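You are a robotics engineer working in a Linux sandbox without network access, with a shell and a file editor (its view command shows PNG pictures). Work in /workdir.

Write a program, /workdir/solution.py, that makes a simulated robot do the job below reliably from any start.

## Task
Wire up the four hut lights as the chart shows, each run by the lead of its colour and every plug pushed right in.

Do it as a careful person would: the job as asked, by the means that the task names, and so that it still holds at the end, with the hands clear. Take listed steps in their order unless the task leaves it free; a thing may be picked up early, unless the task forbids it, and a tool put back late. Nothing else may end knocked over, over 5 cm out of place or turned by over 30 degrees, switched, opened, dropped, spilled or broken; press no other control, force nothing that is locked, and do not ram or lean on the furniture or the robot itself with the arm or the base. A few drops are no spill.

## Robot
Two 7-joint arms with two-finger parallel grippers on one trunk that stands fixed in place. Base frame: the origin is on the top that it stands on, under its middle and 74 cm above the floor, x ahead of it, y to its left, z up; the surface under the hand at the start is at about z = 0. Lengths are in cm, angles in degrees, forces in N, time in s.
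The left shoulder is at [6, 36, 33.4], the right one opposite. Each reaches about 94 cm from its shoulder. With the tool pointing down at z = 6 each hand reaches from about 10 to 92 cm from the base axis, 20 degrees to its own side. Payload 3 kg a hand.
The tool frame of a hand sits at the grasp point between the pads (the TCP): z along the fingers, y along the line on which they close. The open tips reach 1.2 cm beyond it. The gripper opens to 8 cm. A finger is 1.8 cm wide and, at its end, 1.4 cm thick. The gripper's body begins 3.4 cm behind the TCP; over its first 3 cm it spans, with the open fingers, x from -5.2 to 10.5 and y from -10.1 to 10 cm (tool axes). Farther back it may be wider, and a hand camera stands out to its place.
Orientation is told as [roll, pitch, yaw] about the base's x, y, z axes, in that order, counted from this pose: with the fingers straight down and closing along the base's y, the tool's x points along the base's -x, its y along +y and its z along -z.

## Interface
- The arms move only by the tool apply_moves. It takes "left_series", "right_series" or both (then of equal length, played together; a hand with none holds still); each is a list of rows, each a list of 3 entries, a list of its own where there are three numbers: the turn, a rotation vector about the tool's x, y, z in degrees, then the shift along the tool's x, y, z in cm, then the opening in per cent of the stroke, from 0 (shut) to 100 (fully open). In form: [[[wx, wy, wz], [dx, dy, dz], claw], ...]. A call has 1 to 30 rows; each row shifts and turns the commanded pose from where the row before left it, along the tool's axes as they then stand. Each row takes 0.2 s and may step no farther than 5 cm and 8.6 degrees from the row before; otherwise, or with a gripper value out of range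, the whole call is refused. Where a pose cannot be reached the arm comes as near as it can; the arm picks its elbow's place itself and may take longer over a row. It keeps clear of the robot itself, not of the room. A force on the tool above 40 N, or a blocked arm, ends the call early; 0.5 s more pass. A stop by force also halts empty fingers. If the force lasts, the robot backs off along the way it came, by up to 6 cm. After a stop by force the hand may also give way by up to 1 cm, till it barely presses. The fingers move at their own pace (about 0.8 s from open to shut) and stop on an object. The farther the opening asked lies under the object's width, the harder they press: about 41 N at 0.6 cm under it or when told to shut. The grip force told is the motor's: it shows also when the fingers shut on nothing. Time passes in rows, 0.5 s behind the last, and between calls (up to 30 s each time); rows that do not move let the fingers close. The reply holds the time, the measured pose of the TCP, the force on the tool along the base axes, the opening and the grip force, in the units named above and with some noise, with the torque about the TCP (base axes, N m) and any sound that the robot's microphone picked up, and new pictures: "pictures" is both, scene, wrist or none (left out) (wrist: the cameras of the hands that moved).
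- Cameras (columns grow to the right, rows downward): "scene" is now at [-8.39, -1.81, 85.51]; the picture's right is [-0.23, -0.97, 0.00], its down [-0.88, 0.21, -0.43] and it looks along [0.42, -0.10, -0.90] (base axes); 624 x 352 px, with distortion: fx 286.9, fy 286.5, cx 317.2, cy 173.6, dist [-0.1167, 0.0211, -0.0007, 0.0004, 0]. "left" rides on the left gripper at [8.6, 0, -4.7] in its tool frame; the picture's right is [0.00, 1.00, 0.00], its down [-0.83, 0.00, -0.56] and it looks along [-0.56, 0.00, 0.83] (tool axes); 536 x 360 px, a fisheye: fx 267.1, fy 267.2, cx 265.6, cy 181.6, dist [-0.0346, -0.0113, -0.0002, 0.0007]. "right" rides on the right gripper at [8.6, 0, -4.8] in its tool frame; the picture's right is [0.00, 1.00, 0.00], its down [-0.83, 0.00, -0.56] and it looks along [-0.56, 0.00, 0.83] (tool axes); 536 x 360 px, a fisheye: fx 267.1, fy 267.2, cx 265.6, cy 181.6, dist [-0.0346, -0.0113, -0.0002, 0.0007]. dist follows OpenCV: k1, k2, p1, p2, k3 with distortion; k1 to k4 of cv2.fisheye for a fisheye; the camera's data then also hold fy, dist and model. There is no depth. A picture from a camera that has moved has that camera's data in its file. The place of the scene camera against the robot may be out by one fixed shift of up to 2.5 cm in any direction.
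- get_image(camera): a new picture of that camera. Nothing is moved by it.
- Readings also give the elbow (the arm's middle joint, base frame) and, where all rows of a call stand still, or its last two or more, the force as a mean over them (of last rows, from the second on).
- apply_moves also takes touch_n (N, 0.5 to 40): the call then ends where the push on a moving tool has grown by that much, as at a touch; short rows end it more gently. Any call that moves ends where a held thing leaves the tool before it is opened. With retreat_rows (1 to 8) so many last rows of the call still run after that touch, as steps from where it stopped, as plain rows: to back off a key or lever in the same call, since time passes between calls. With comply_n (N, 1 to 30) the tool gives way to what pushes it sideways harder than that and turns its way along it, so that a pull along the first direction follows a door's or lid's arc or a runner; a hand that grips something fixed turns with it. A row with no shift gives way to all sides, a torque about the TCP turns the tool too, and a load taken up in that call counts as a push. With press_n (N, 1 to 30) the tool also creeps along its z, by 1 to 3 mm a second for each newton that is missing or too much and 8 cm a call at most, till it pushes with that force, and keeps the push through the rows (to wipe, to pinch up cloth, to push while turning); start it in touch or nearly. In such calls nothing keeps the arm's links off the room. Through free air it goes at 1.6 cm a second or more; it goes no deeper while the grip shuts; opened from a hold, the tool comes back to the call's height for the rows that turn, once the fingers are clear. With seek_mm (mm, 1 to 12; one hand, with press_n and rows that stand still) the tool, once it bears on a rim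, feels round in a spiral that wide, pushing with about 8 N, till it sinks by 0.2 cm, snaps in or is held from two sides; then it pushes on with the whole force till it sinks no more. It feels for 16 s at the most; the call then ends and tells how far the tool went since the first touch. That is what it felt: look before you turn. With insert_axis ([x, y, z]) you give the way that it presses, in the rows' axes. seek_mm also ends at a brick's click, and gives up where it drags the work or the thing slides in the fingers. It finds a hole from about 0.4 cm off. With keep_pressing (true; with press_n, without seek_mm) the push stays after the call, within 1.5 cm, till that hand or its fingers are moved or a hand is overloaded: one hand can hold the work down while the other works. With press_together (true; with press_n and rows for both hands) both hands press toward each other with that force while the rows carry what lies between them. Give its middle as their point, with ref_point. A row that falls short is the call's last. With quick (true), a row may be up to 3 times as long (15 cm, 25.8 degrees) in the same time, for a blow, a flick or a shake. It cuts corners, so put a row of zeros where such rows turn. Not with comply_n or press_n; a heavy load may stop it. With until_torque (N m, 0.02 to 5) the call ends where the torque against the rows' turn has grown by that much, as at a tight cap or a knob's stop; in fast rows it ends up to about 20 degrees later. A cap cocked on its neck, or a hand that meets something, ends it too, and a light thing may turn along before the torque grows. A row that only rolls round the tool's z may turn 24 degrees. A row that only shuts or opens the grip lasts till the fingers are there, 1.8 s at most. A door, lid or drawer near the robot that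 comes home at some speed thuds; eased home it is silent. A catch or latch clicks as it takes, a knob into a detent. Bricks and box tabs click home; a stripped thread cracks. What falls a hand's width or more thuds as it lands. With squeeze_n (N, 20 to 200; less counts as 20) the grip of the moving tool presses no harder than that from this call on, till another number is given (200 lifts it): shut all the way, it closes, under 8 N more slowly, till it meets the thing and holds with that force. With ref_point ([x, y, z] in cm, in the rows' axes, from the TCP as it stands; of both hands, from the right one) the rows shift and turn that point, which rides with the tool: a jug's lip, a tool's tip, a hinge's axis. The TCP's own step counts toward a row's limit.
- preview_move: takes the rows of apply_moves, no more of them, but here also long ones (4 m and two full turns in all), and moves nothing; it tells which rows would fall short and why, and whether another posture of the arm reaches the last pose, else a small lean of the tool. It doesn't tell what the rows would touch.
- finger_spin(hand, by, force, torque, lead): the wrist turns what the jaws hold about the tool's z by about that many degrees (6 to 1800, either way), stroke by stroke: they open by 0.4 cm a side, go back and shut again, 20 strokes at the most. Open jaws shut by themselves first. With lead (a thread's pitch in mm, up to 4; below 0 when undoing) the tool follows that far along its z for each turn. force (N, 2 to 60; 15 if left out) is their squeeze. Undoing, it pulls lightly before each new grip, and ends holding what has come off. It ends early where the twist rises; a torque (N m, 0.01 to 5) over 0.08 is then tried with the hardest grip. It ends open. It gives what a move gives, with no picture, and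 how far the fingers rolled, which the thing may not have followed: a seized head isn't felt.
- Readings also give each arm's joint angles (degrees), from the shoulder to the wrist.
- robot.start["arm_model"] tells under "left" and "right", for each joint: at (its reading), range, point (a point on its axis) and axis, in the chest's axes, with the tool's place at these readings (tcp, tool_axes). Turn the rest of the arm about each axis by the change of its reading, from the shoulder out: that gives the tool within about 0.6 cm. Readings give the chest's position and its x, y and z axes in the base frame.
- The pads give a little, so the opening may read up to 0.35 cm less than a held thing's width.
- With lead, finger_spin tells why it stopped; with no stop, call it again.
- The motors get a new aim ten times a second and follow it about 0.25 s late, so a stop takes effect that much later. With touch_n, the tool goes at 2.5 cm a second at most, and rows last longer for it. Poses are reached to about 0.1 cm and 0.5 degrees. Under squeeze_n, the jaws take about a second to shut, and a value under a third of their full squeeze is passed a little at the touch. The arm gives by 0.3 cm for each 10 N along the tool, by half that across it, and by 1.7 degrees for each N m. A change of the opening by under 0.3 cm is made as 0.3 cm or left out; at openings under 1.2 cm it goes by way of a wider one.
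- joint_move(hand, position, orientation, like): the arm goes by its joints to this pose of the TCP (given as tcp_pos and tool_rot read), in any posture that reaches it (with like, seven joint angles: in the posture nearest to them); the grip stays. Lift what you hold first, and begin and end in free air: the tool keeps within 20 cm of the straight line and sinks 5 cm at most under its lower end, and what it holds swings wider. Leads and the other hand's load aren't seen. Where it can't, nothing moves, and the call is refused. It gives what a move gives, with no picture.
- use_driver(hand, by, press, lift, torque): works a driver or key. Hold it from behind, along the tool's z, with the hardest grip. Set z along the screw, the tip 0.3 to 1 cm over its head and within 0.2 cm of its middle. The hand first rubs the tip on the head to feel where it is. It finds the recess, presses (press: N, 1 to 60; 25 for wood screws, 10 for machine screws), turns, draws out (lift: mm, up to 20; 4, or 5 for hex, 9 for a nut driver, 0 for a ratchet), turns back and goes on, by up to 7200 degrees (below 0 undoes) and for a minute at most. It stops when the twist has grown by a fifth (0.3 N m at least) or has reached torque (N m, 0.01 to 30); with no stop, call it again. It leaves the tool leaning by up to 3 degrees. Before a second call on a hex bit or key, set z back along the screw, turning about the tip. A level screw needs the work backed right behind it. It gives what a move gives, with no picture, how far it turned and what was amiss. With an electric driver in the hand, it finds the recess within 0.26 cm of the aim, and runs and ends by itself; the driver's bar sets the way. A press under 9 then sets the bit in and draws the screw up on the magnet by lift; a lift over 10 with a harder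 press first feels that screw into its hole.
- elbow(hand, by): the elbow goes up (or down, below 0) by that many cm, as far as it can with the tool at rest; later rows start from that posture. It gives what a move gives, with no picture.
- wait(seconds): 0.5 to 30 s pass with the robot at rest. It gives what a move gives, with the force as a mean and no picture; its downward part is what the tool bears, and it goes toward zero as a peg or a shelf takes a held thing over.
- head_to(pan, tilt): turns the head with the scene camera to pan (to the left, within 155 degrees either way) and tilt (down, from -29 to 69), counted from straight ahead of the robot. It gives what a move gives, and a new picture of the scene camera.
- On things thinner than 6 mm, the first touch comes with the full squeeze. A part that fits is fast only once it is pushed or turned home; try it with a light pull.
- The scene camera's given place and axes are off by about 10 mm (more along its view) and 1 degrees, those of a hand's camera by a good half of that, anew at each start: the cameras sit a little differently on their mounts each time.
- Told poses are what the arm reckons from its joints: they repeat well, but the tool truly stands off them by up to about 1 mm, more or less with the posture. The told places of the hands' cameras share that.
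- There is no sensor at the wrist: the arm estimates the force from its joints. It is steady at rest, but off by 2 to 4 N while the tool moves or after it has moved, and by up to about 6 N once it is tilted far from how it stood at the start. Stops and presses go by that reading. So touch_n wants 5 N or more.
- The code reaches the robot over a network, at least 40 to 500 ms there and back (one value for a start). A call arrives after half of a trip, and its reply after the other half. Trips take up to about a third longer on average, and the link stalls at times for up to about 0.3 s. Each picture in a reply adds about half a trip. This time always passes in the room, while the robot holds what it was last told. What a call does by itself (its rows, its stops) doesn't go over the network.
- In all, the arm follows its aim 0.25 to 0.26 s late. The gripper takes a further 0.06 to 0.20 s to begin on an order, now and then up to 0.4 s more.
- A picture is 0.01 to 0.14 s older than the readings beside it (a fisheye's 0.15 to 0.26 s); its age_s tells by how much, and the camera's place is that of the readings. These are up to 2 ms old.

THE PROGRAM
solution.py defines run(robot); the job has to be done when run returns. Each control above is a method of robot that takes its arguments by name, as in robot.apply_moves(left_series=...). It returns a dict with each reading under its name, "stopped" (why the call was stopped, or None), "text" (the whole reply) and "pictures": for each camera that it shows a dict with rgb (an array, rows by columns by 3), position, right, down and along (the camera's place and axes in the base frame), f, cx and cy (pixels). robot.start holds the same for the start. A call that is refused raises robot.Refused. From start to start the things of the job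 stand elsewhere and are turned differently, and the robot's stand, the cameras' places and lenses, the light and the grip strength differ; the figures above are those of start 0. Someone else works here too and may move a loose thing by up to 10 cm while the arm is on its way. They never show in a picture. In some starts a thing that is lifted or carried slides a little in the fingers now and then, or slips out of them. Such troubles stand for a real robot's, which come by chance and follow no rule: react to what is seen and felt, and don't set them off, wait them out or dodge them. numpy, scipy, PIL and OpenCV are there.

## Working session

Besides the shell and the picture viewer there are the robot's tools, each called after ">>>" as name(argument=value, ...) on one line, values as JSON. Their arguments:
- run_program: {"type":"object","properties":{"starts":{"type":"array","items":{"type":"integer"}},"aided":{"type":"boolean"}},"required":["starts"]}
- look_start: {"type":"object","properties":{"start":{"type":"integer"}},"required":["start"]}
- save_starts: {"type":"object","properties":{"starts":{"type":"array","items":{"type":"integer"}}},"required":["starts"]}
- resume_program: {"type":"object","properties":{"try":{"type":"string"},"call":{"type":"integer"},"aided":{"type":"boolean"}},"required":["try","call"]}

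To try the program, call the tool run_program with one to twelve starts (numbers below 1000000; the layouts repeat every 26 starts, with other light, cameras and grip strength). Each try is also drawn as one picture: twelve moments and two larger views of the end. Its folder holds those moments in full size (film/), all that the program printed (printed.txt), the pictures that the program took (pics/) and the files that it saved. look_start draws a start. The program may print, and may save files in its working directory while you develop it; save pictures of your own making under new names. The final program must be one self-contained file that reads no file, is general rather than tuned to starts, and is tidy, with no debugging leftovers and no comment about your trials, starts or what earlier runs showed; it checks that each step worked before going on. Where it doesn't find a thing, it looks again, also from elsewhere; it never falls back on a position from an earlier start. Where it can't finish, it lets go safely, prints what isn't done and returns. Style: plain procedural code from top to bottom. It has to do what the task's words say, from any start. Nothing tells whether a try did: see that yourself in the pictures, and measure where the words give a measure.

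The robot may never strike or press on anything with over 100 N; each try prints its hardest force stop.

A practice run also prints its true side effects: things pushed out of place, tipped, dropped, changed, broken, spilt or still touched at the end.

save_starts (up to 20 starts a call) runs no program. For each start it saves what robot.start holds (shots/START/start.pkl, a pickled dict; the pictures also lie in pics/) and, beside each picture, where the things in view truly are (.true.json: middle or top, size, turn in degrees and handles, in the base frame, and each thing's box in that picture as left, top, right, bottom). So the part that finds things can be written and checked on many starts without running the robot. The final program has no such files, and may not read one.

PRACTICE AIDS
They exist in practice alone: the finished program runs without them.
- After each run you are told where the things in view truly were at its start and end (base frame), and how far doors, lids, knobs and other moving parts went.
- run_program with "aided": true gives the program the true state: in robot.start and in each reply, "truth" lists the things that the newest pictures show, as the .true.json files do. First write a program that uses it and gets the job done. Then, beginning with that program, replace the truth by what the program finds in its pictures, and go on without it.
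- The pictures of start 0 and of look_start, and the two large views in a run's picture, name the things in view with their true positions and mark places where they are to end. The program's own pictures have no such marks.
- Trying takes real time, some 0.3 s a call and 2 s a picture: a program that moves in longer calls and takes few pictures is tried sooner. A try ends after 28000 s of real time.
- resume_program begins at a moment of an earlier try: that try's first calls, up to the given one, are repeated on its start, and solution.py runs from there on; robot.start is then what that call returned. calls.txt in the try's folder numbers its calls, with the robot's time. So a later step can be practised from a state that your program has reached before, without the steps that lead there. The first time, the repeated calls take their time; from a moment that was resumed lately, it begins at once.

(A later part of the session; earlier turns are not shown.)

>>> run_program(starts=[90064,90065,90066,90068,90070,90071,90073,90074,90081,90086,90088,90089])

```text
start 90064: the program ran to its end; ended at 1435 s after 765 calls; force stops 0; side effects: none; picture: runs/047_start90064/film.png
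truly, at the start (base frame, cm): black lead middle [26.6, -17.6, 0.3]; black plug middle [26.1, 8.9, 0.7], turned 180.0 degrees; black plug middle [26.4, -44.0, 0.7], turned -1.0 degrees; yellow lead middle [35.3, -24.1, 0.3]; yellow plug middle [33.1, 2.4, 0.7], turned 3.0 degrees; yellow plug middle [37.6, -50.7, 0.7], turned -173.0 degrees; blue lead middle [31.3, -12.9, 0.3]; blue plug middle [36.8, 12.6, 0.7], turned 157.0 degrees; blue plug middle [29.9, -39.5, 0.7], turned -21.0 degrees; red lead middle [28.5, 0.0, 0.3]; red plug middle [32.7, 26.2, 0.7], turned -26.0 degrees; red plug middle [24.4, -26.2, 0.7], turned 178.0 degrees; green lead middle [21.1, -14.3, 0.3]; green plug middle [19.6, 12.3, 0.7], turned -2.0 degrees; green plug middle [22.6, -40.8, 0.7], turned -171.0 degrees; wiring chart middle [60.2, -7.2, 13.3], turned -85.0 degrees
truly, at the end (base frame, cm): black lead middle [24.6, -0.6, 0.8]; black plug middle [38.1, 2.0, 2.6], turned 86.0 degrees; black plug middle [38.1, -5.5, 2.6], turned -91.0 degrees; yellow lead middle [24.8, 1.4, 1.0]; yellow plug middle [38.1, 11.0, 2.6], turned 89.0 degrees; yellow plug middle [38.1, -9.5, 2.6], turned 139.0 degrees; blue lead middle [26.3, -28.4, 1.1]; blue plug middle [38.1, -13.5, 2.6], turned 89.0 degrees; blue plug middle [38.1, -43.5, 2.6], turned -86.0 degrees; red lead middle [28.0, 1.2, 1.4]; red plug middle [38.1, 20.0, 2.6], turned 86.0 degrees; red plug middle [38.1, -17.5, 2.6], turned 96.0 degrees; green lead middle [24.3, -27.2, 0.8]; green plug middle [38.1, -21.5, 2.6], turned 96.0 degrees; green plug middle [38.1, -33.5, 2.6], turned -60.0 degrees
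All ten plugs are pushed right in.

start 90065: the program ran to its end; ended at 1318 s after 793 calls; force stops 0; side effects: none; picture: runs/047_start90065/film.png
truly, at the start (base frame, cm): black lead middle [29.8, -3.6, 0.3]; black plug middle [31.1, 22.9, 0.7], turned -2.0 degrees; black plug middle [28.1, -30.0, 0.7], turned -171.0 degrees; yellow lead middle [35.0, -20.2, 0.3]; yellow plug middle [32.7, 6.3, 0.7], turned -16.0 degrees; yellow plug middle [37.2, -46.8, 0.7], turned -121.0 degrees; blue lead middle [29.0, -11.3, 0.3]; blue plug middle [28.7, 14.6, 0.7], turned -16.0 degrees; blue plug middle [30.1, -37.6, 0.7], turned 179.0 degrees; red lead middle [25.9, -17.9, 0.3]; red plug middle [25.5, 8.7, 0.7], turned -9.0 degrees; red plug middle [26.3, -44.6, 0.7], turned -10.0 degrees; green lead middle [16.8, -16.5, 0.3]; green plug middle [16.8, 10.1, 0.7], turned -5.0 degrees; wiring chart middle [60.1, -9.3, 13.3], turned -84.0 degrees
truly, at the end (base frame, cm): black lead middle [24.6, -0.7, 0.8]; black plug middle [38.1, 2.0, 2.6], turned 93.0 degrees; black plug middle [38.1, -5.5, 2.6], turned -64.0 degrees; yellow lead middle [24.8, 1.2, 1.0]; yellow plug middle [38.1, 11.0, 2.6], turned 85.0 degrees; yellow plug middle [38.1, -9.5, 2.6], turned 94.0 degrees; blue lead middle [26.1, -28.4, 1.1]; blue plug middle [38.1, -13.5, 2.6], turned 89.0 degrees; blue plug middle [38.1, -43.5, 2.6], turned -91.0 degrees; red lead middle [27.9, 1.2, 1.4]; red plug middle [38.1, 20.0, 2.6], turned 88.0 degrees; red plug middle [38.1, -17.5, 2.6], turned 92.0 degrees; green lead middle [24.3, -27.6, 0.9]; green plug middle [38.1, -21.5, 2.6], turned 90.0 degrees; green plug middle [38.1, -33.5, 2.6], turned -27.0 degrees
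All ten plugs are pushed right in.

start 90066: the program ran to its end; ended at 1461 s after 833 calls; force stops 0; side effects: none; picture: runs/047_start90066/film.png
truly, at the start (base frame, cm): black lead middle [26.0, -22.2, 0.3]; black plug middle [26.5, 4.4, 0.7], turned -2.0 degrees; black plug middle [25.7, -48.9, 0.7], turned 180.0 degrees; yellow lead middle [33.2, -19.6, 0.3]; yellow plug middle [32.0, 6.7, 0.7], turned 16.0 degrees; yellow plug middle [35.7, -45.8, 0.7], turned -163.0 degrees; blue lead middle [35.8, -0.4, 0.3]; blue plug middle [35.5, 26.2, 0.7], turned -8.0 degrees; blue plug middle [37.6, -26.9, 0.7], turned -34.0 degrees; red lead middle [30.9, -9.7, 0.4]; red plug middle [24.7, 16.1, 0.7], turned -166.0 degrees; red plug middle [36.6, -35.5, 0.7], turned 7.0 degrees; green lead middle [32.1, -7.5, 0.3]; green plug middle [33.1, 19.1, 0.7], turned -5.0 degrees; green plug middle [31.8, -34.1, 0.7], turned -169.0 degrees; wiring chart middle [59.6, -21.2, 13.3], turned -90.0 degrees
truly, at the end (base frame, cm): black lead middle [24.6, -0.7, 0.9]; black plug middle [38.1, 2.0, 2.6], turned 89.0 degrees; black plug middle [38.1, -5.5, 2.6], turned 85.0 degrees; yellow lead middle [24.8, 1.0, 1.0]; yellow plug middle [38.1, 11.0, 2.6], turned 88.0 degrees; yellow plug middle [38.1, -9.5, 2.6], turned -89.0 degrees; blue lead middle [26.2, -28.6, 1.1]; blue plug middle [38.1, -13.5, 2.6], turned 81.0 degrees; blue plug middle [38.1, -43.5, 2.6], turned -89.0 degrees; red lead middle [27.9, 1.1, 1.3]; red plug middle [38.1, 20.0, 2.6], turned 90.0 degrees; red plug middle [38.1, -17.5, 2.6], turned 91.0 degrees; green lead middle [24.3, -27.3, 0.9]; green plug middle [38.1, -21.5, 2.6], turned 90.0 degrees; green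 plug middle [38.1, -33.5, 2.6], turned 75.0 degrees
All ten plugs are pushed right in.

start 90068: the program ran to its end; ended at 1497 s after 870 calls; force stops 0; side effects: none; picture: runs/047_start90068/film.png
truly, at the start (base frame, cm): black lead middle [27.0, -17.6, 0.3]; black plug middle [26.3, 9.0, 0.7], turned 1.0 degrees; black plug middle [27.9, -44.2, 0.7], turned -177.0 degrees; yellow lead middle [33.6, -10.2, 0.3]; yellow plug middle [33.5, 16.4, 0.7], turned 180.0 degrees; yellow plug middle [34.3, -36.8, 0.7], turned 2.0 degrees; blue lead middle [30.3, -10.9, 0.3]; blue plug middle [29.6, 15.8, 0.7], turned -22.0 degrees; blue plug middle [30.9, -37.5, 0.7], turned -27.0 degrees; red lead middle [31.5, -2.4, 0.3]; red plug middle [30.3, 24.1, 0.7], turned -175.0 degrees; red plug middle [35.1, -28.7, 0.7], turned 16.0 degrees; green lead middle [18.8, -25.3, 0.3]; green plug middle [11.9, 0.4, 0.7], turned 10.0 degrees; green plug middle [25.8, -51.0, 0.7], turned -159.0 degrees; wiring chart middle [58.6, -20.3, 13.3], turned -91.0 degrees
truly, at the end (base frame, cm): black lead middle [24.6, -1.5, 0.9]; black plug middle [38.1, 2.0, 2.6], turned 89.0 degrees; black plug middle [38.1, -5.5, 2.6], turned -90.0 degrees; yellow lead middle [25.0, -0.7, 1.0]; yellow plug middle [38.1, 11.0, 2.6], turned 90.0 degrees; yellow plug middle [38.1, -9.5, 2.6], turned 100.0 degrees; blue lead middle [26.1, -28.6, 1.1]; blue plug middle [38.1, -13.5, 2.6], turned 75.0 degrees; blue plug middle [38.1, -43.5, 2.6], turned -90.0 degrees; red lead middle [28.0, 1.2, 1.4]; red plug middle [38.1, 20.0, 2.6], turned 89.0 degrees; red plug middle [38.1, -17.5, 2.6], turned 175.0 degrees; green lead middle [24.3, -27.5, 0.9]; green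 plug middle [38.1, -21.5, 2.6], turned 90.0 degrees; green plug middle [38.1, -33.5, 2.6], turned 90.0 degrees
All ten plugs are pushed right in.

start 90070: the program ran to its end; ended at 1238 s after 702 calls; force stops 0; side effects: none; picture: runs/047_start90070/film.png
truly, at the start (base frame, cm): black lead middle [27.8, -18.6, 0.3]; black plug middle [28.2, 8.0, 0.7], turned -2.0 degrees; black plug middle [27.4, -45.2, 0.7], turned 180.0 degrees; yellow lead middle [34.6, -23.6, 0.3]; yellow plug middle [35.4, 2.2, 0.7], turned -168.0 degrees; yellow plug middle [32.2, -49.6, 0.7], turned 4.0 degrees; blue lead middle [33.6, -10.5, 0.3]; blue plug middle [32.1, 16.1, 0.7], turned -176.0 degrees; blue plug middle [35.1, -37.0, 0.7], turned 3.0 degrees; red lead middle [22.7, -6.4, 0.3]; red plug middle [22.5, 20.2, 0.7], turned -7.0 degrees; red plug middle [23.1, -33.1, 0.7], turned -9.0 degrees; green lead middle [20.4, -21.1, 0.3]; green plug middle [18.8, 5.5, 0.7], turned -2.0 degrees; green plug middle [22.1, -47.7, 0.7], turned -170.0 degrees; wiring chart middle [61.1, -11.7, 13.3], turned -92.0 degrees
truly, at the end (base frame, cm): black lead middle [24.6, -0.4, 0.9]; black plug middle [38.1, 2.0, 2.6], turned 87.0 degrees; black plug middle [38.1, -5.5, 2.6], turned -90.0 degrees; yellow lead middle [24.8, 1.4, 1.0]; yellow plug middle [38.1, 11.0, 2.6], turned 91.0 degrees; yellow plug middle [38.1, -9.5, 2.6], turned 90.0 degrees; blue lead middle [26.2, -28.9, 1.1]; blue plug middle [38.1, -13.5, 2.7], turned 73.0 degrees; blue plug middle [38.1, -43.5, 2.6], turned -88.0 degrees; red lead middle [28.0, 1.2, 1.4]; red plug middle [38.1, 20.0, 2.6], turned -87.0 degrees; red plug middle [38.1, -17.5, 2.6], turned -106.0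 degrees; green lead middle [24.3, -27.3, 0.9]; green plug middle [38.1, -21.5, 2.6], turned 88.0 degrees; green plug middle [38.1, -33.5, 2.6], turned 75.0 degrees
All ten plugs are pushed right in.

start 90071: the program ran to its end; ended at 1558 s after 909 calls; force stops 1, the hardest at 40 N; side effects: none; picture: runs/047_start90071/film.png
truly, at the start (base frame, cm): black lead middle [36.2, -25.5, 0.3]; black plug middle [35.9, 1.1, 0.7], turned 0.0 degrees; black plug middle [36.6, -52.2, 0.7], turned -178.0 degrees; yellow lead middle [29.5, -18.6, 0.3]; yellow plug middle [33.6, 7.6, 0.7], turned 172.0 degrees; yellow plug middle [26.0, -44.9, 0.7], turned -9.0 degrees; blue lead middle [30.9, -18.2, 0.3]; blue plug middle [29.8, 7.7, 0.7], turned 169.0 degrees; blue plug middle [31.6, -44.5, 0.7], turned 1.0 degrees; red lead middle [23.2, -1.1, 0.3]; red plug middle [21.2, 25.5, 0.7], turned -5.0 degrees; red plug middle [25.3, -27.6, 0.7], turned -7.0 degrees; green lead middle [18.6, -10.8, 0.3]; green plug middle [17.9, 15.8, 0.7], turned -4.0 degrees; green plug middle [19.4, -37.4, 0.7], turned -172.0 degrees; wiring chart middle [61.0, -11.6, 13.3], turned -86.0 degrees
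truly, at the end (base frame, cm): black lead middle [28.5, 5.2, 0.8]; black plug middle [38.1, 2.0, 2.6], turned 89.0 degrees; black plug middle [38.1, -5.5, 2.6], turned -83.0 degrees; yellow lead middle [24.8, 1.1, 1.0]; yellow plug middle [38.1, 11.0, 2.5], turned 19.0 degrees; yellow plug middle [38.1, -9.5, 2.6], turned 90.0 degrees; blue lead middle [26.2, -28.3, 1.1]; blue plug middle [38.1, -13.5, 2.6], turned 90.0 degrees; blue plug middle [38.1, -43.5, 2.6], turned 91.0 degrees; red lead middle [28.0, 1.3, 1.5]; red plug middle [38.1, 20.0, 2.6], turned -81.0 degrees; red plug middle [38.1, -17.5, 2.6], turned 92.0 degrees; green lead middle [24.3, -27.5, 0.8]; green plug middle [38.1, -21.5, 2.6], turned 90.0 degrees; green plug middle [38.1, -33.5, 2.6], turned 82.0 degrees
All ten plugs are pushed right in.

start 90073: the program ran to its end; ended at 1706 s after 965 calls; force stops 0; side effects: none; picture: runs/047_start90073/film.png
truly, at the start (base frame, cm): black lead middle [23.7, -12.3, 0.3]; black plug middle [23.2, 14.3, 0.7], turned 0.0 degrees; black plug middle [24.3, -38.9, 0.7], turned -178.0 degrees; yellow lead middle [30.1, -19.9, 0.3]; yellow plug middle [30.1, 6.6, 0.7], turned -1.0 degrees; yellow plug middle [30.0, -46.4, 0.7], turned -179.0 degrees; blue lead middle [30.1, -2.5, 0.3]; blue plug middle [28.5, 24.0, 0.7], turned -176.0 degrees; blue plug middle [31.4, -29.1, 0.7], turned -1.0 degrees; red lead middle [19.3, 6.3, 0.3]; red plug middle [19.3, 32.9, 0.7], turned -8.0 degrees; red plug middle [19.3, -20.3, 0.7], turned -10.0 degrees; green lead middle [18.2, -17.7, 0.3]; green plug middle [17.5, 8.9, 0.7], turned -4.0 degrees; green plug middle [19.0, -44.3, 0.7], turned -172.0 degrees; wiring chart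 middle [54.2, -6.9, 13.3], turned -87.0 degrees
truly, at the end (base frame, cm): black lead middle [19.7, 4.3, 0.9]; black plug middle [33.1, 7.0, 2.6], turned 90.0 degrees; black plug middle [33.1, -0.5, 2.6], turned 82.0 degrees; yellow lead middle [19.8, 5.4, 0.9]; yellow plug middle [33.1, 16.0, 2.6], turned -91.0 degrees; yellow plug middle [33.1, -4.5, 2.6], turned 81.0 degrees; blue lead middle [21.0, -23.9, 1.1]; blue plug middle [33.1, -8.5, 2.6], turned -93.0 degrees; blue plug middle [33.1, -38.5, 2.6], turned 73.0 degrees; red lead middle [24.6, 7.9, 1.8]; red plug middle [33.1, 25.0, 2.6], turned 90.0 degrees; red plug middle [33.1, -12.5, 2.6], turned 90.0 degrees; green lead middle [19.3, -22.3, 0.9]; green plug middle [33.1, -16.5, 2.6], turned 91.0 degrees; green plug middle [33.1, -28.5, 2.6], turned 90.0 degrees
All ten plugs are pushed right in.

start 90074: the program ran to its end; ended at 1242 s after 718 calls; force stops 0; side effects: none; picture: runs/047_start90074/film.png
truly, at the start (base frame, cm): black lead middle [27.4, -16.8, 0.3]; black plug middle [26.4, 9.9, 0.7], turned 2.0 degrees; black plug middle [28.6, -43.4, 0.7], turned -177.0 degrees; yellow lead middle [33.4, -16.4, 0.3]; yellow plug middle [33.0, 10.2, 0.7], turned -15.0 degrees; yellow plug middle [33.8, -43.0, 0.7], turned -134.0 degrees; blue lead middle [30.0, -4.5, 0.3]; blue plug middle [28.6, 22.1, 0.7], turned -14.0 degrees; blue plug middle [31.2, -31.1, 0.7], turned -52.0 degrees; red lead middle [23.8, -4.9, 0.3]; red plug middle [24.4, 21.7, 0.7], turned -9.0 degrees; red plug middle [23.3, -31.5, 0.7], turned -11.0 degrees; green lead middle [20.0, -17.9, 0.3]; green plug middle [16.2, 8.5, 0.7], turned 3.0 degrees; green plug middle [23.8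, -44.3, 0.7], turned -166.0 degrees; wiring chart middle [62.6, -23.6, 13.3], turned -88.0 degrees
truly, at the end (base frame, cm): black lead middle [24.6, -0.8, 0.9]; black plug middle [38.1, 2.0, 2.6], turned -94.0 degrees; black plug middle [38.1, -5.5, 2.6], turned -89.0 degrees; yellow lead middle [24.8, 1.2, 1.0]; yellow plug middle [38.1, 11.0, 2.6], turned 90.0 degrees; yellow plug middle [38.1, -9.5, 2.6], turned 101.0 degrees; blue lead middle [26.2, -28.7, 1.1]; blue plug middle [38.1, -13.5, 2.6], turned 89.0 degrees; blue plug middle [38.1, -43.5, 2.6], turned -89.0 degrees; red lead middle [28.0, 1.2, 1.4]; red plug middle [38.1, 20.0, 2.6], turned 89.0 degrees; red plug middle [38.1, -17.5, 2.6], turned 88.0 degrees; green lead middle [24.3, -27.4, 0.9]; green plug middle [38.1, -21.5, 2.6], turned 88.0 degrees; green plug middle [38.1, -33.5, 2.6], turned 76.0 degrees
All ten plugs are pushed right in.

start 90081: the program ran to its end; ended at 1583 s after 944 calls; force stops 0; side effects: none; picture: runs/047_start90081/film.png
truly, at the start (base frame, cm): black lead middle [28.6, -22.7, 0.3]; black plug middle [28.5, 3.9, 0.7], turned 0.0 degrees; black plug middle [29.0, -49.4, 0.7], turned -179.0 degrees; yellow lead middle [35.0, -16.9, 0.3]; yellow plug middle [32.2, 9.4, 0.7], turned -169.0 degrees; yellow plug middle [37.1, -43.4, 0.7], turned 6.0 degrees; blue lead middle [31.2, -4.3, 0.3]; blue plug middle [33.9, 22.0, 0.7], turned 177.0 degrees; blue plug middle [30.1, -30.5, 0.7], turned 3.0 degrees; red lead middle [32.7, -0.1, 0.4]; red plug middle [28.7, 25.9, 0.7], turned 11.0 degrees; red plug middle [36.4, -26.1, 0.7], turned -180.0 degrees; green lead middle [31.2, -7.7, 0.4]; green plug middle [29.1, 18.3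, 0.7], turned 171.0 degrees; green plug middle [35.1, -33.5, 0.7], turned -173.0 degrees; wiring chart middle [60.4, -7.2, 13.3], turned -87.0 degrees
truly, at the end (base frame, cm): black lead middle [24.9, 0.4, 0.8]; black plug middle [38.1, 2.0, 2.6], turned -90.0 degrees; black plug middle [38.1, -5.5, 2.6], turned 75.0 degrees; yellow lead middle [24.8, 0.6, 1.0]; yellow plug middle [38.1, 11.0, 2.6], turned 91.0 degrees; yellow plug middle [38.1, -9.5, 2.6], turned -96.0 degrees; blue lead middle [26.5, -27.1, 1.0]; blue plug middle [38.1, -13.5, 2.6], turned 90.0 degrees; blue plug middle [38.1, -43.5, 2.5], turned 90.0 degrees; red lead middle [27.9, 1.3, 1.3]; red plug middle [38.1, 20.0, 2.6], turned 92.0 degrees; red plug middle [38.1, -17.5, 2.6], turned 91.0 degrees; green lead middle [25.7, -23.9, 1.1]; green plug middle [38.1, -21.5, 2.6], turned -90.0 degrees; green plug middle [38.1, -33.5, 2.6], turned -87.0 degrees
All ten plugs are pushed right in.

start 90086: the program ran to its end; ended at 1181 s after 753 calls; force stops 0; side effects: none; picture: runs/047_start90086/film.png
truly, at the start (base frame, cm): black lead middle [36.9, -12.8, 0.3]; black plug middle [36.7, 13.7, 0.7], turned -1.0 degrees; black plug middle [36.8, -39.2, 0.7], turned -171.0 degrees; yellow lead middle [37.3, -30.1, 0.3]; yellow plug middle [34.2, -3.7, 0.7], turned 0.0 degrees; yellow plug middle [41.1, -56.4, 0.7], turned -168.0 degrees; blue lead middle [32.3, -6.6, 0.3]; blue plug middle [32.7, 20.0, 0.7], turned -24.0 degrees; blue plug middle [31.7, -33.3, 0.7], turned -39.0 degrees; red lead middle [28.7, -8.4, 0.3]; red plug middle [28.7, 18.2, 0.7], turned -8.0 degrees; red plug middle [28.8, -35.0, 0.7], turned -10.0 degrees; green lead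 middle [20.8, -18.5, 0.3]; green plug middle [18.3, 8.1, 0.7], turned 0.0 degrees; green plug middle [23.4, -45.0, 0.7], turned -168.0 degrees; wiring chart middle [62.2, -3.7, 13.3], turned -91.0 degrees
truly, at the end (base frame, cm): black lead middle [28.8, 5.6, 1.8]; black plug middle [38.1, 2.0, 2.6], turned 90.0 degrees; black plug middle [38.1, -5.5, 2.6], turned 90.0 degrees; yellow lead middle [28.2, 6.0, 1.0]; yellow plug middle [38.1, 11.0, 2.6], turned 89.0 degrees; yellow plug middle [38.1, -9.5, 2.6], turned 88.0 degrees; blue lead middle [26.2, -28.5, 1.1]; blue plug middle [38.1, -13.5, 2.6], turned 89.0 degrees; blue plug middle [38.1, -43.5, 2.6], turned -86.0 degrees; red lead middle [27.9, 1.6, 1.2]; red plug middle [38.1, 20.0, 2.6], turned 88.0 degrees; red plug middle [38.1, -17.5, 2.6], turned 90.0 degrees; green lead middle [24.3, -27.4, 0.8]; green plug middle [38.1, -21.5, 2.6], turned 92.0 degrees; green plug middle [38.1, -33.5, 2.6], turned 49.0 degrees
All ten plugs are pushed right in.

start 90088: the program ran to its end; ended at 1497 s after 767 calls; force stops 0; side effects: none; picture: runs/047_start90088/film.png
truly, at the start (base frame, cm): black lead middle [36.4, -9.9, 0.3]; black plug middle [36.5, 16.7, 0.7], turned -1.0 degrees; black plug middle [36.5, -36.6, 0.7], turned -179.0 degrees; yellow lead middle [30.7, -19.1, 0.3]; yellow plug middle [34.7, 7.3, 0.7], turned -20.0 degrees; yellow plug middle [26.7, -45.4, 0.7], turned -156.0 degrees; blue lead middle [30.3, -2.9, 0.4]; blue plug middle [29.9, 22.9, 0.7], turned 161.0 degrees; blue plug middle [33.1, -29.0, 0.7], turned 15.0 degrees; red lead middle [28.9, -0.9, 0.3]; red plug middle [34.7, 24.9, 0.7], turned -11.0 degrees; red plug middle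 [20.0, -25.7, 0.7], turned 126.0 degrees; green lead middle [23.3, -12.6, 0.3]; green plug middle [21.4, 14.0, 0.7], turned -1.0 degrees; green plug middle [25.5, -39.1, 0.7], turned -170.0 degrees; wiring chart middle [60.6, -22.9, 13.3], turned -86.0 degrees
truly, at the end (base frame, cm): black lead middle [24.7, 0.1, 0.8]; black plug middle [38.1, 2.0, 2.6], turned -90.0 degrees; black plug middle [38.1, -5.5, 2.6], turned -76.0 degrees; yellow lead middle [24.8, 1.6, 1.0]; yellow plug middle [38.1, 11.0, 2.6], turned 90.0 degrees; yellow plug middle [38.1, -9.5, 2.6], turned 88.0 degrees; blue lead middle [26.0, -28.3, 1.4]; blue plug middle [38.1, -13.5, 2.6], turned 90.0 degrees; blue plug middle [38.1, -43.5, 2.6], turned 90.0 degrees; red lead middle [28.4, 2.2, 1.6]; red plug middle [38.1, 20.0, 2.6], turned 90.0 degrees; red plug middle [38.1, -17.5, 2.6], turned 90.0 degrees; green lead middle [24.3, -27.4, 0.9]; green plug middle [38.1, -21.5, 2.6], turned 90.0 degrees; green plug middle [38.1, -33.5, 2.6], turned -84.0 degrees
All ten plugs are pushed right in.

start 90089: the program ran to its end; ended at 2382 s after 1303 calls; force stops 1, the hardest at 40 N; side effects: none; picture: runs/047_start90089/film.png
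truly, at the start (base frame, cm): black lead middle [21.3, -12.9, 0.3]; black plug middle [21.2, 13.7, 0.7], turned 0.0 degrees; black plug middle [21.6, -39.5, 0.7], turned -179.0 degrees; yellow lead middle [27.7, -10.8, 0.3]; yellow plug middle [27.3, 15.6, 0.7], turned 173.0 degrees; yellow plug middle [28.0, -37.3, 0.7], turned 1.0 degrees; blue lead middle [28.9, 1.4, 0.3]; blue plug middle [31.8, 27.4, 0.7], turned -2.0 degrees; blue plug middle [24.4, -24.4, 0.7], turned -179.0 degrees; red lead middle [28.6, 2.6, 0.4]; red plug middle [23.3, 27.6, 0.7], turned -177.0 degrees; red plug middle [30.8, -21.7, 0.7], turned -23.0 degrees; green lead middle [15.6, -5.1, 0.3]; green plug middle [14.3, 21.5, 0.7], turned -3.0 degrees; green plug middle [17.0, -31.7, 0.7], turned -171.0 degrees; wiring chart middle [55.2, -3.4, 13.3], turned -88.0 degrees
truly, at the end (base frame, cm): black lead middle [21.4, 2.0, 1.0]; black plug middle [33.1, -0.5, 2.6], turned -91.0 degrees; black plug middle [33.1, 7.0, 2.6], turned 90.0 degrees; yellow lead middle [25.3, 2.3, 1.8]; yellow plug middle [33.1, 16.0, 2.6], turned 90.0 degrees; yellow plug middle [33.1, -4.5, 2.6], turned 90.0 degrees; blue lead middle [21.4, -23.5, 1.2]; blue plug middle [33.1, -8.5, 2.6], turned -89.0 degrees; blue plug middle [33.1, -38.5, 2.6], turned -90.0 degrees; red lead middle [23.2, 5.8, 1.5]; red plug middle [33.1, 25.0, 2.6], turned 92.0 degrees; red plug middle [33.1, -12.5, 2.6], turned -87.0 degrees; green lead middle [19.4, -21.0, 0.9]; green plug middle [33.1, -16.5, 2.6], turned 90.0 degrees; green plug middle [33.1, -28.5, 2.6], turned 90.0 degrees
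All ten plugs are pushed right in.
```

View /workdir/runs/047_start90089/film.png

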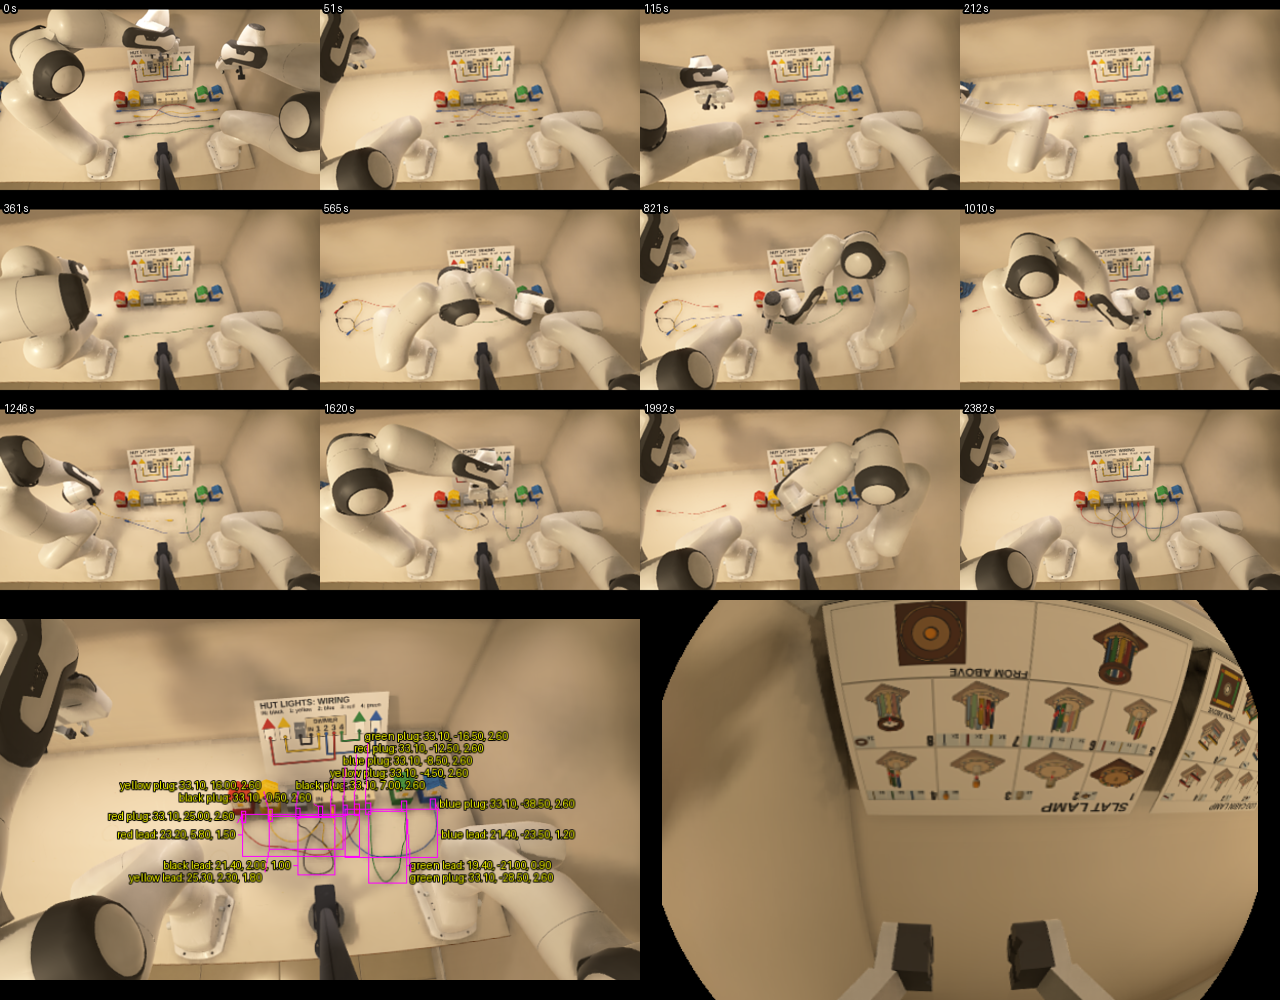

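View /workdir/runs/047_start90071/film.png

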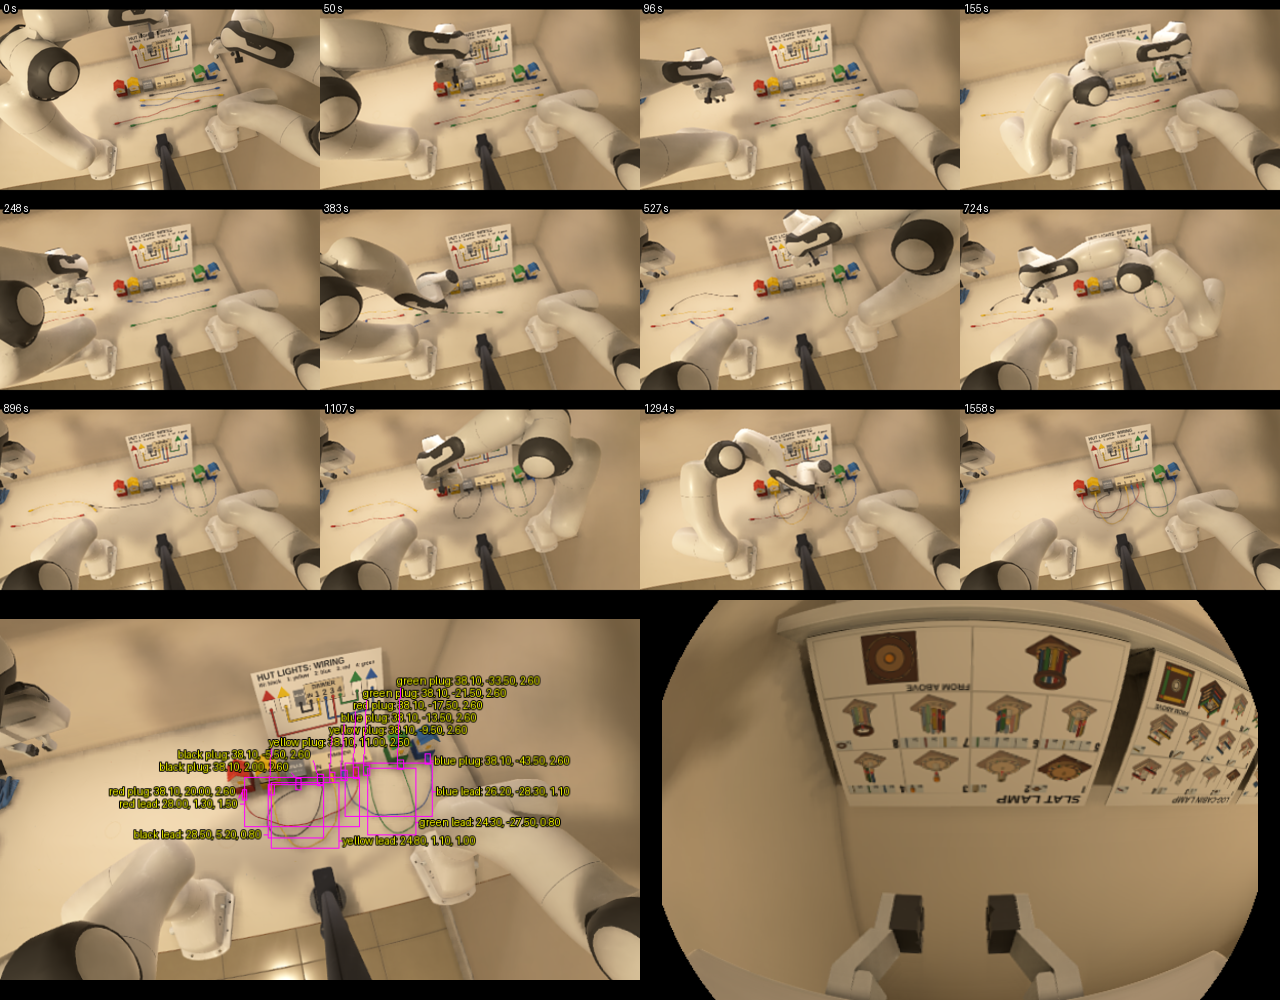

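```bash
cd /workdir && for d in runs/047_*; do echo "== $d"; cat $d/printed.txt | head -20; ls $d | tr '\n' ' '; echo; done; head -5 runs/047_start90089/calls.txt; grep -n -i -E "stop|force" runs/047_start90089/calls.txt | head; grep -n -i -E "stop|force" runs/047_start90071/calls.txt | head
```

```text
== runs/047_start90064
All ten plugs are pushed right in.
calls.txt film film.png pics printed.txt solution.py 
== runs/047_start90065
All ten plugs are pushed right in.
calls.txt film film.png pics printed.txt solution.py 
== runs/047_start90066
All ten plugs are pushed right in.
calls.txt film film.png pics printed.txt solution.py 
== runs/047_start90068
All ten plugs are pushed right in.
calls.txt film film.png pics printed.txt solution.py 
== runs/047_start90070
All ten plugs are pushed right in.
calls.txt film film.png pics printed.txt solution.py 
== runs/047_start90071
All ten plugs are pushed right in.
calls.txt film film.png pics printed.txt solution.py 
== runs/047_start90073
All ten plugs are pushed right in.
calls.txt film film.png pics printed.txt solution.py 
== runs/047_start90074
All ten plugs are pushed right in.
calls.txt film film.png pics printed.txt solution.py 
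== runs/047_start90081
All ten plugs are pushed right in.
calls.txt film film.png pics printed.txt solution.py 
== runs/047_start90086
All ten plugs are pushed right in.
calls.txt film film.png pics printed.txt solution.py 
== runs/047_start90088
All ten plugs are pushed right in.
calls.txt film film.png pics printed.txt solution.py 
== runs/047_start90089
All ten plugs are pushed right in.
calls.txt film film.png pics printed.txt solution.py 
1 1.7 s apply_moves
2 3.4 s apply_moves
3 9.9 s apply_moves
4 11.7 s apply_moves
5 14.2 s apply_moves
```

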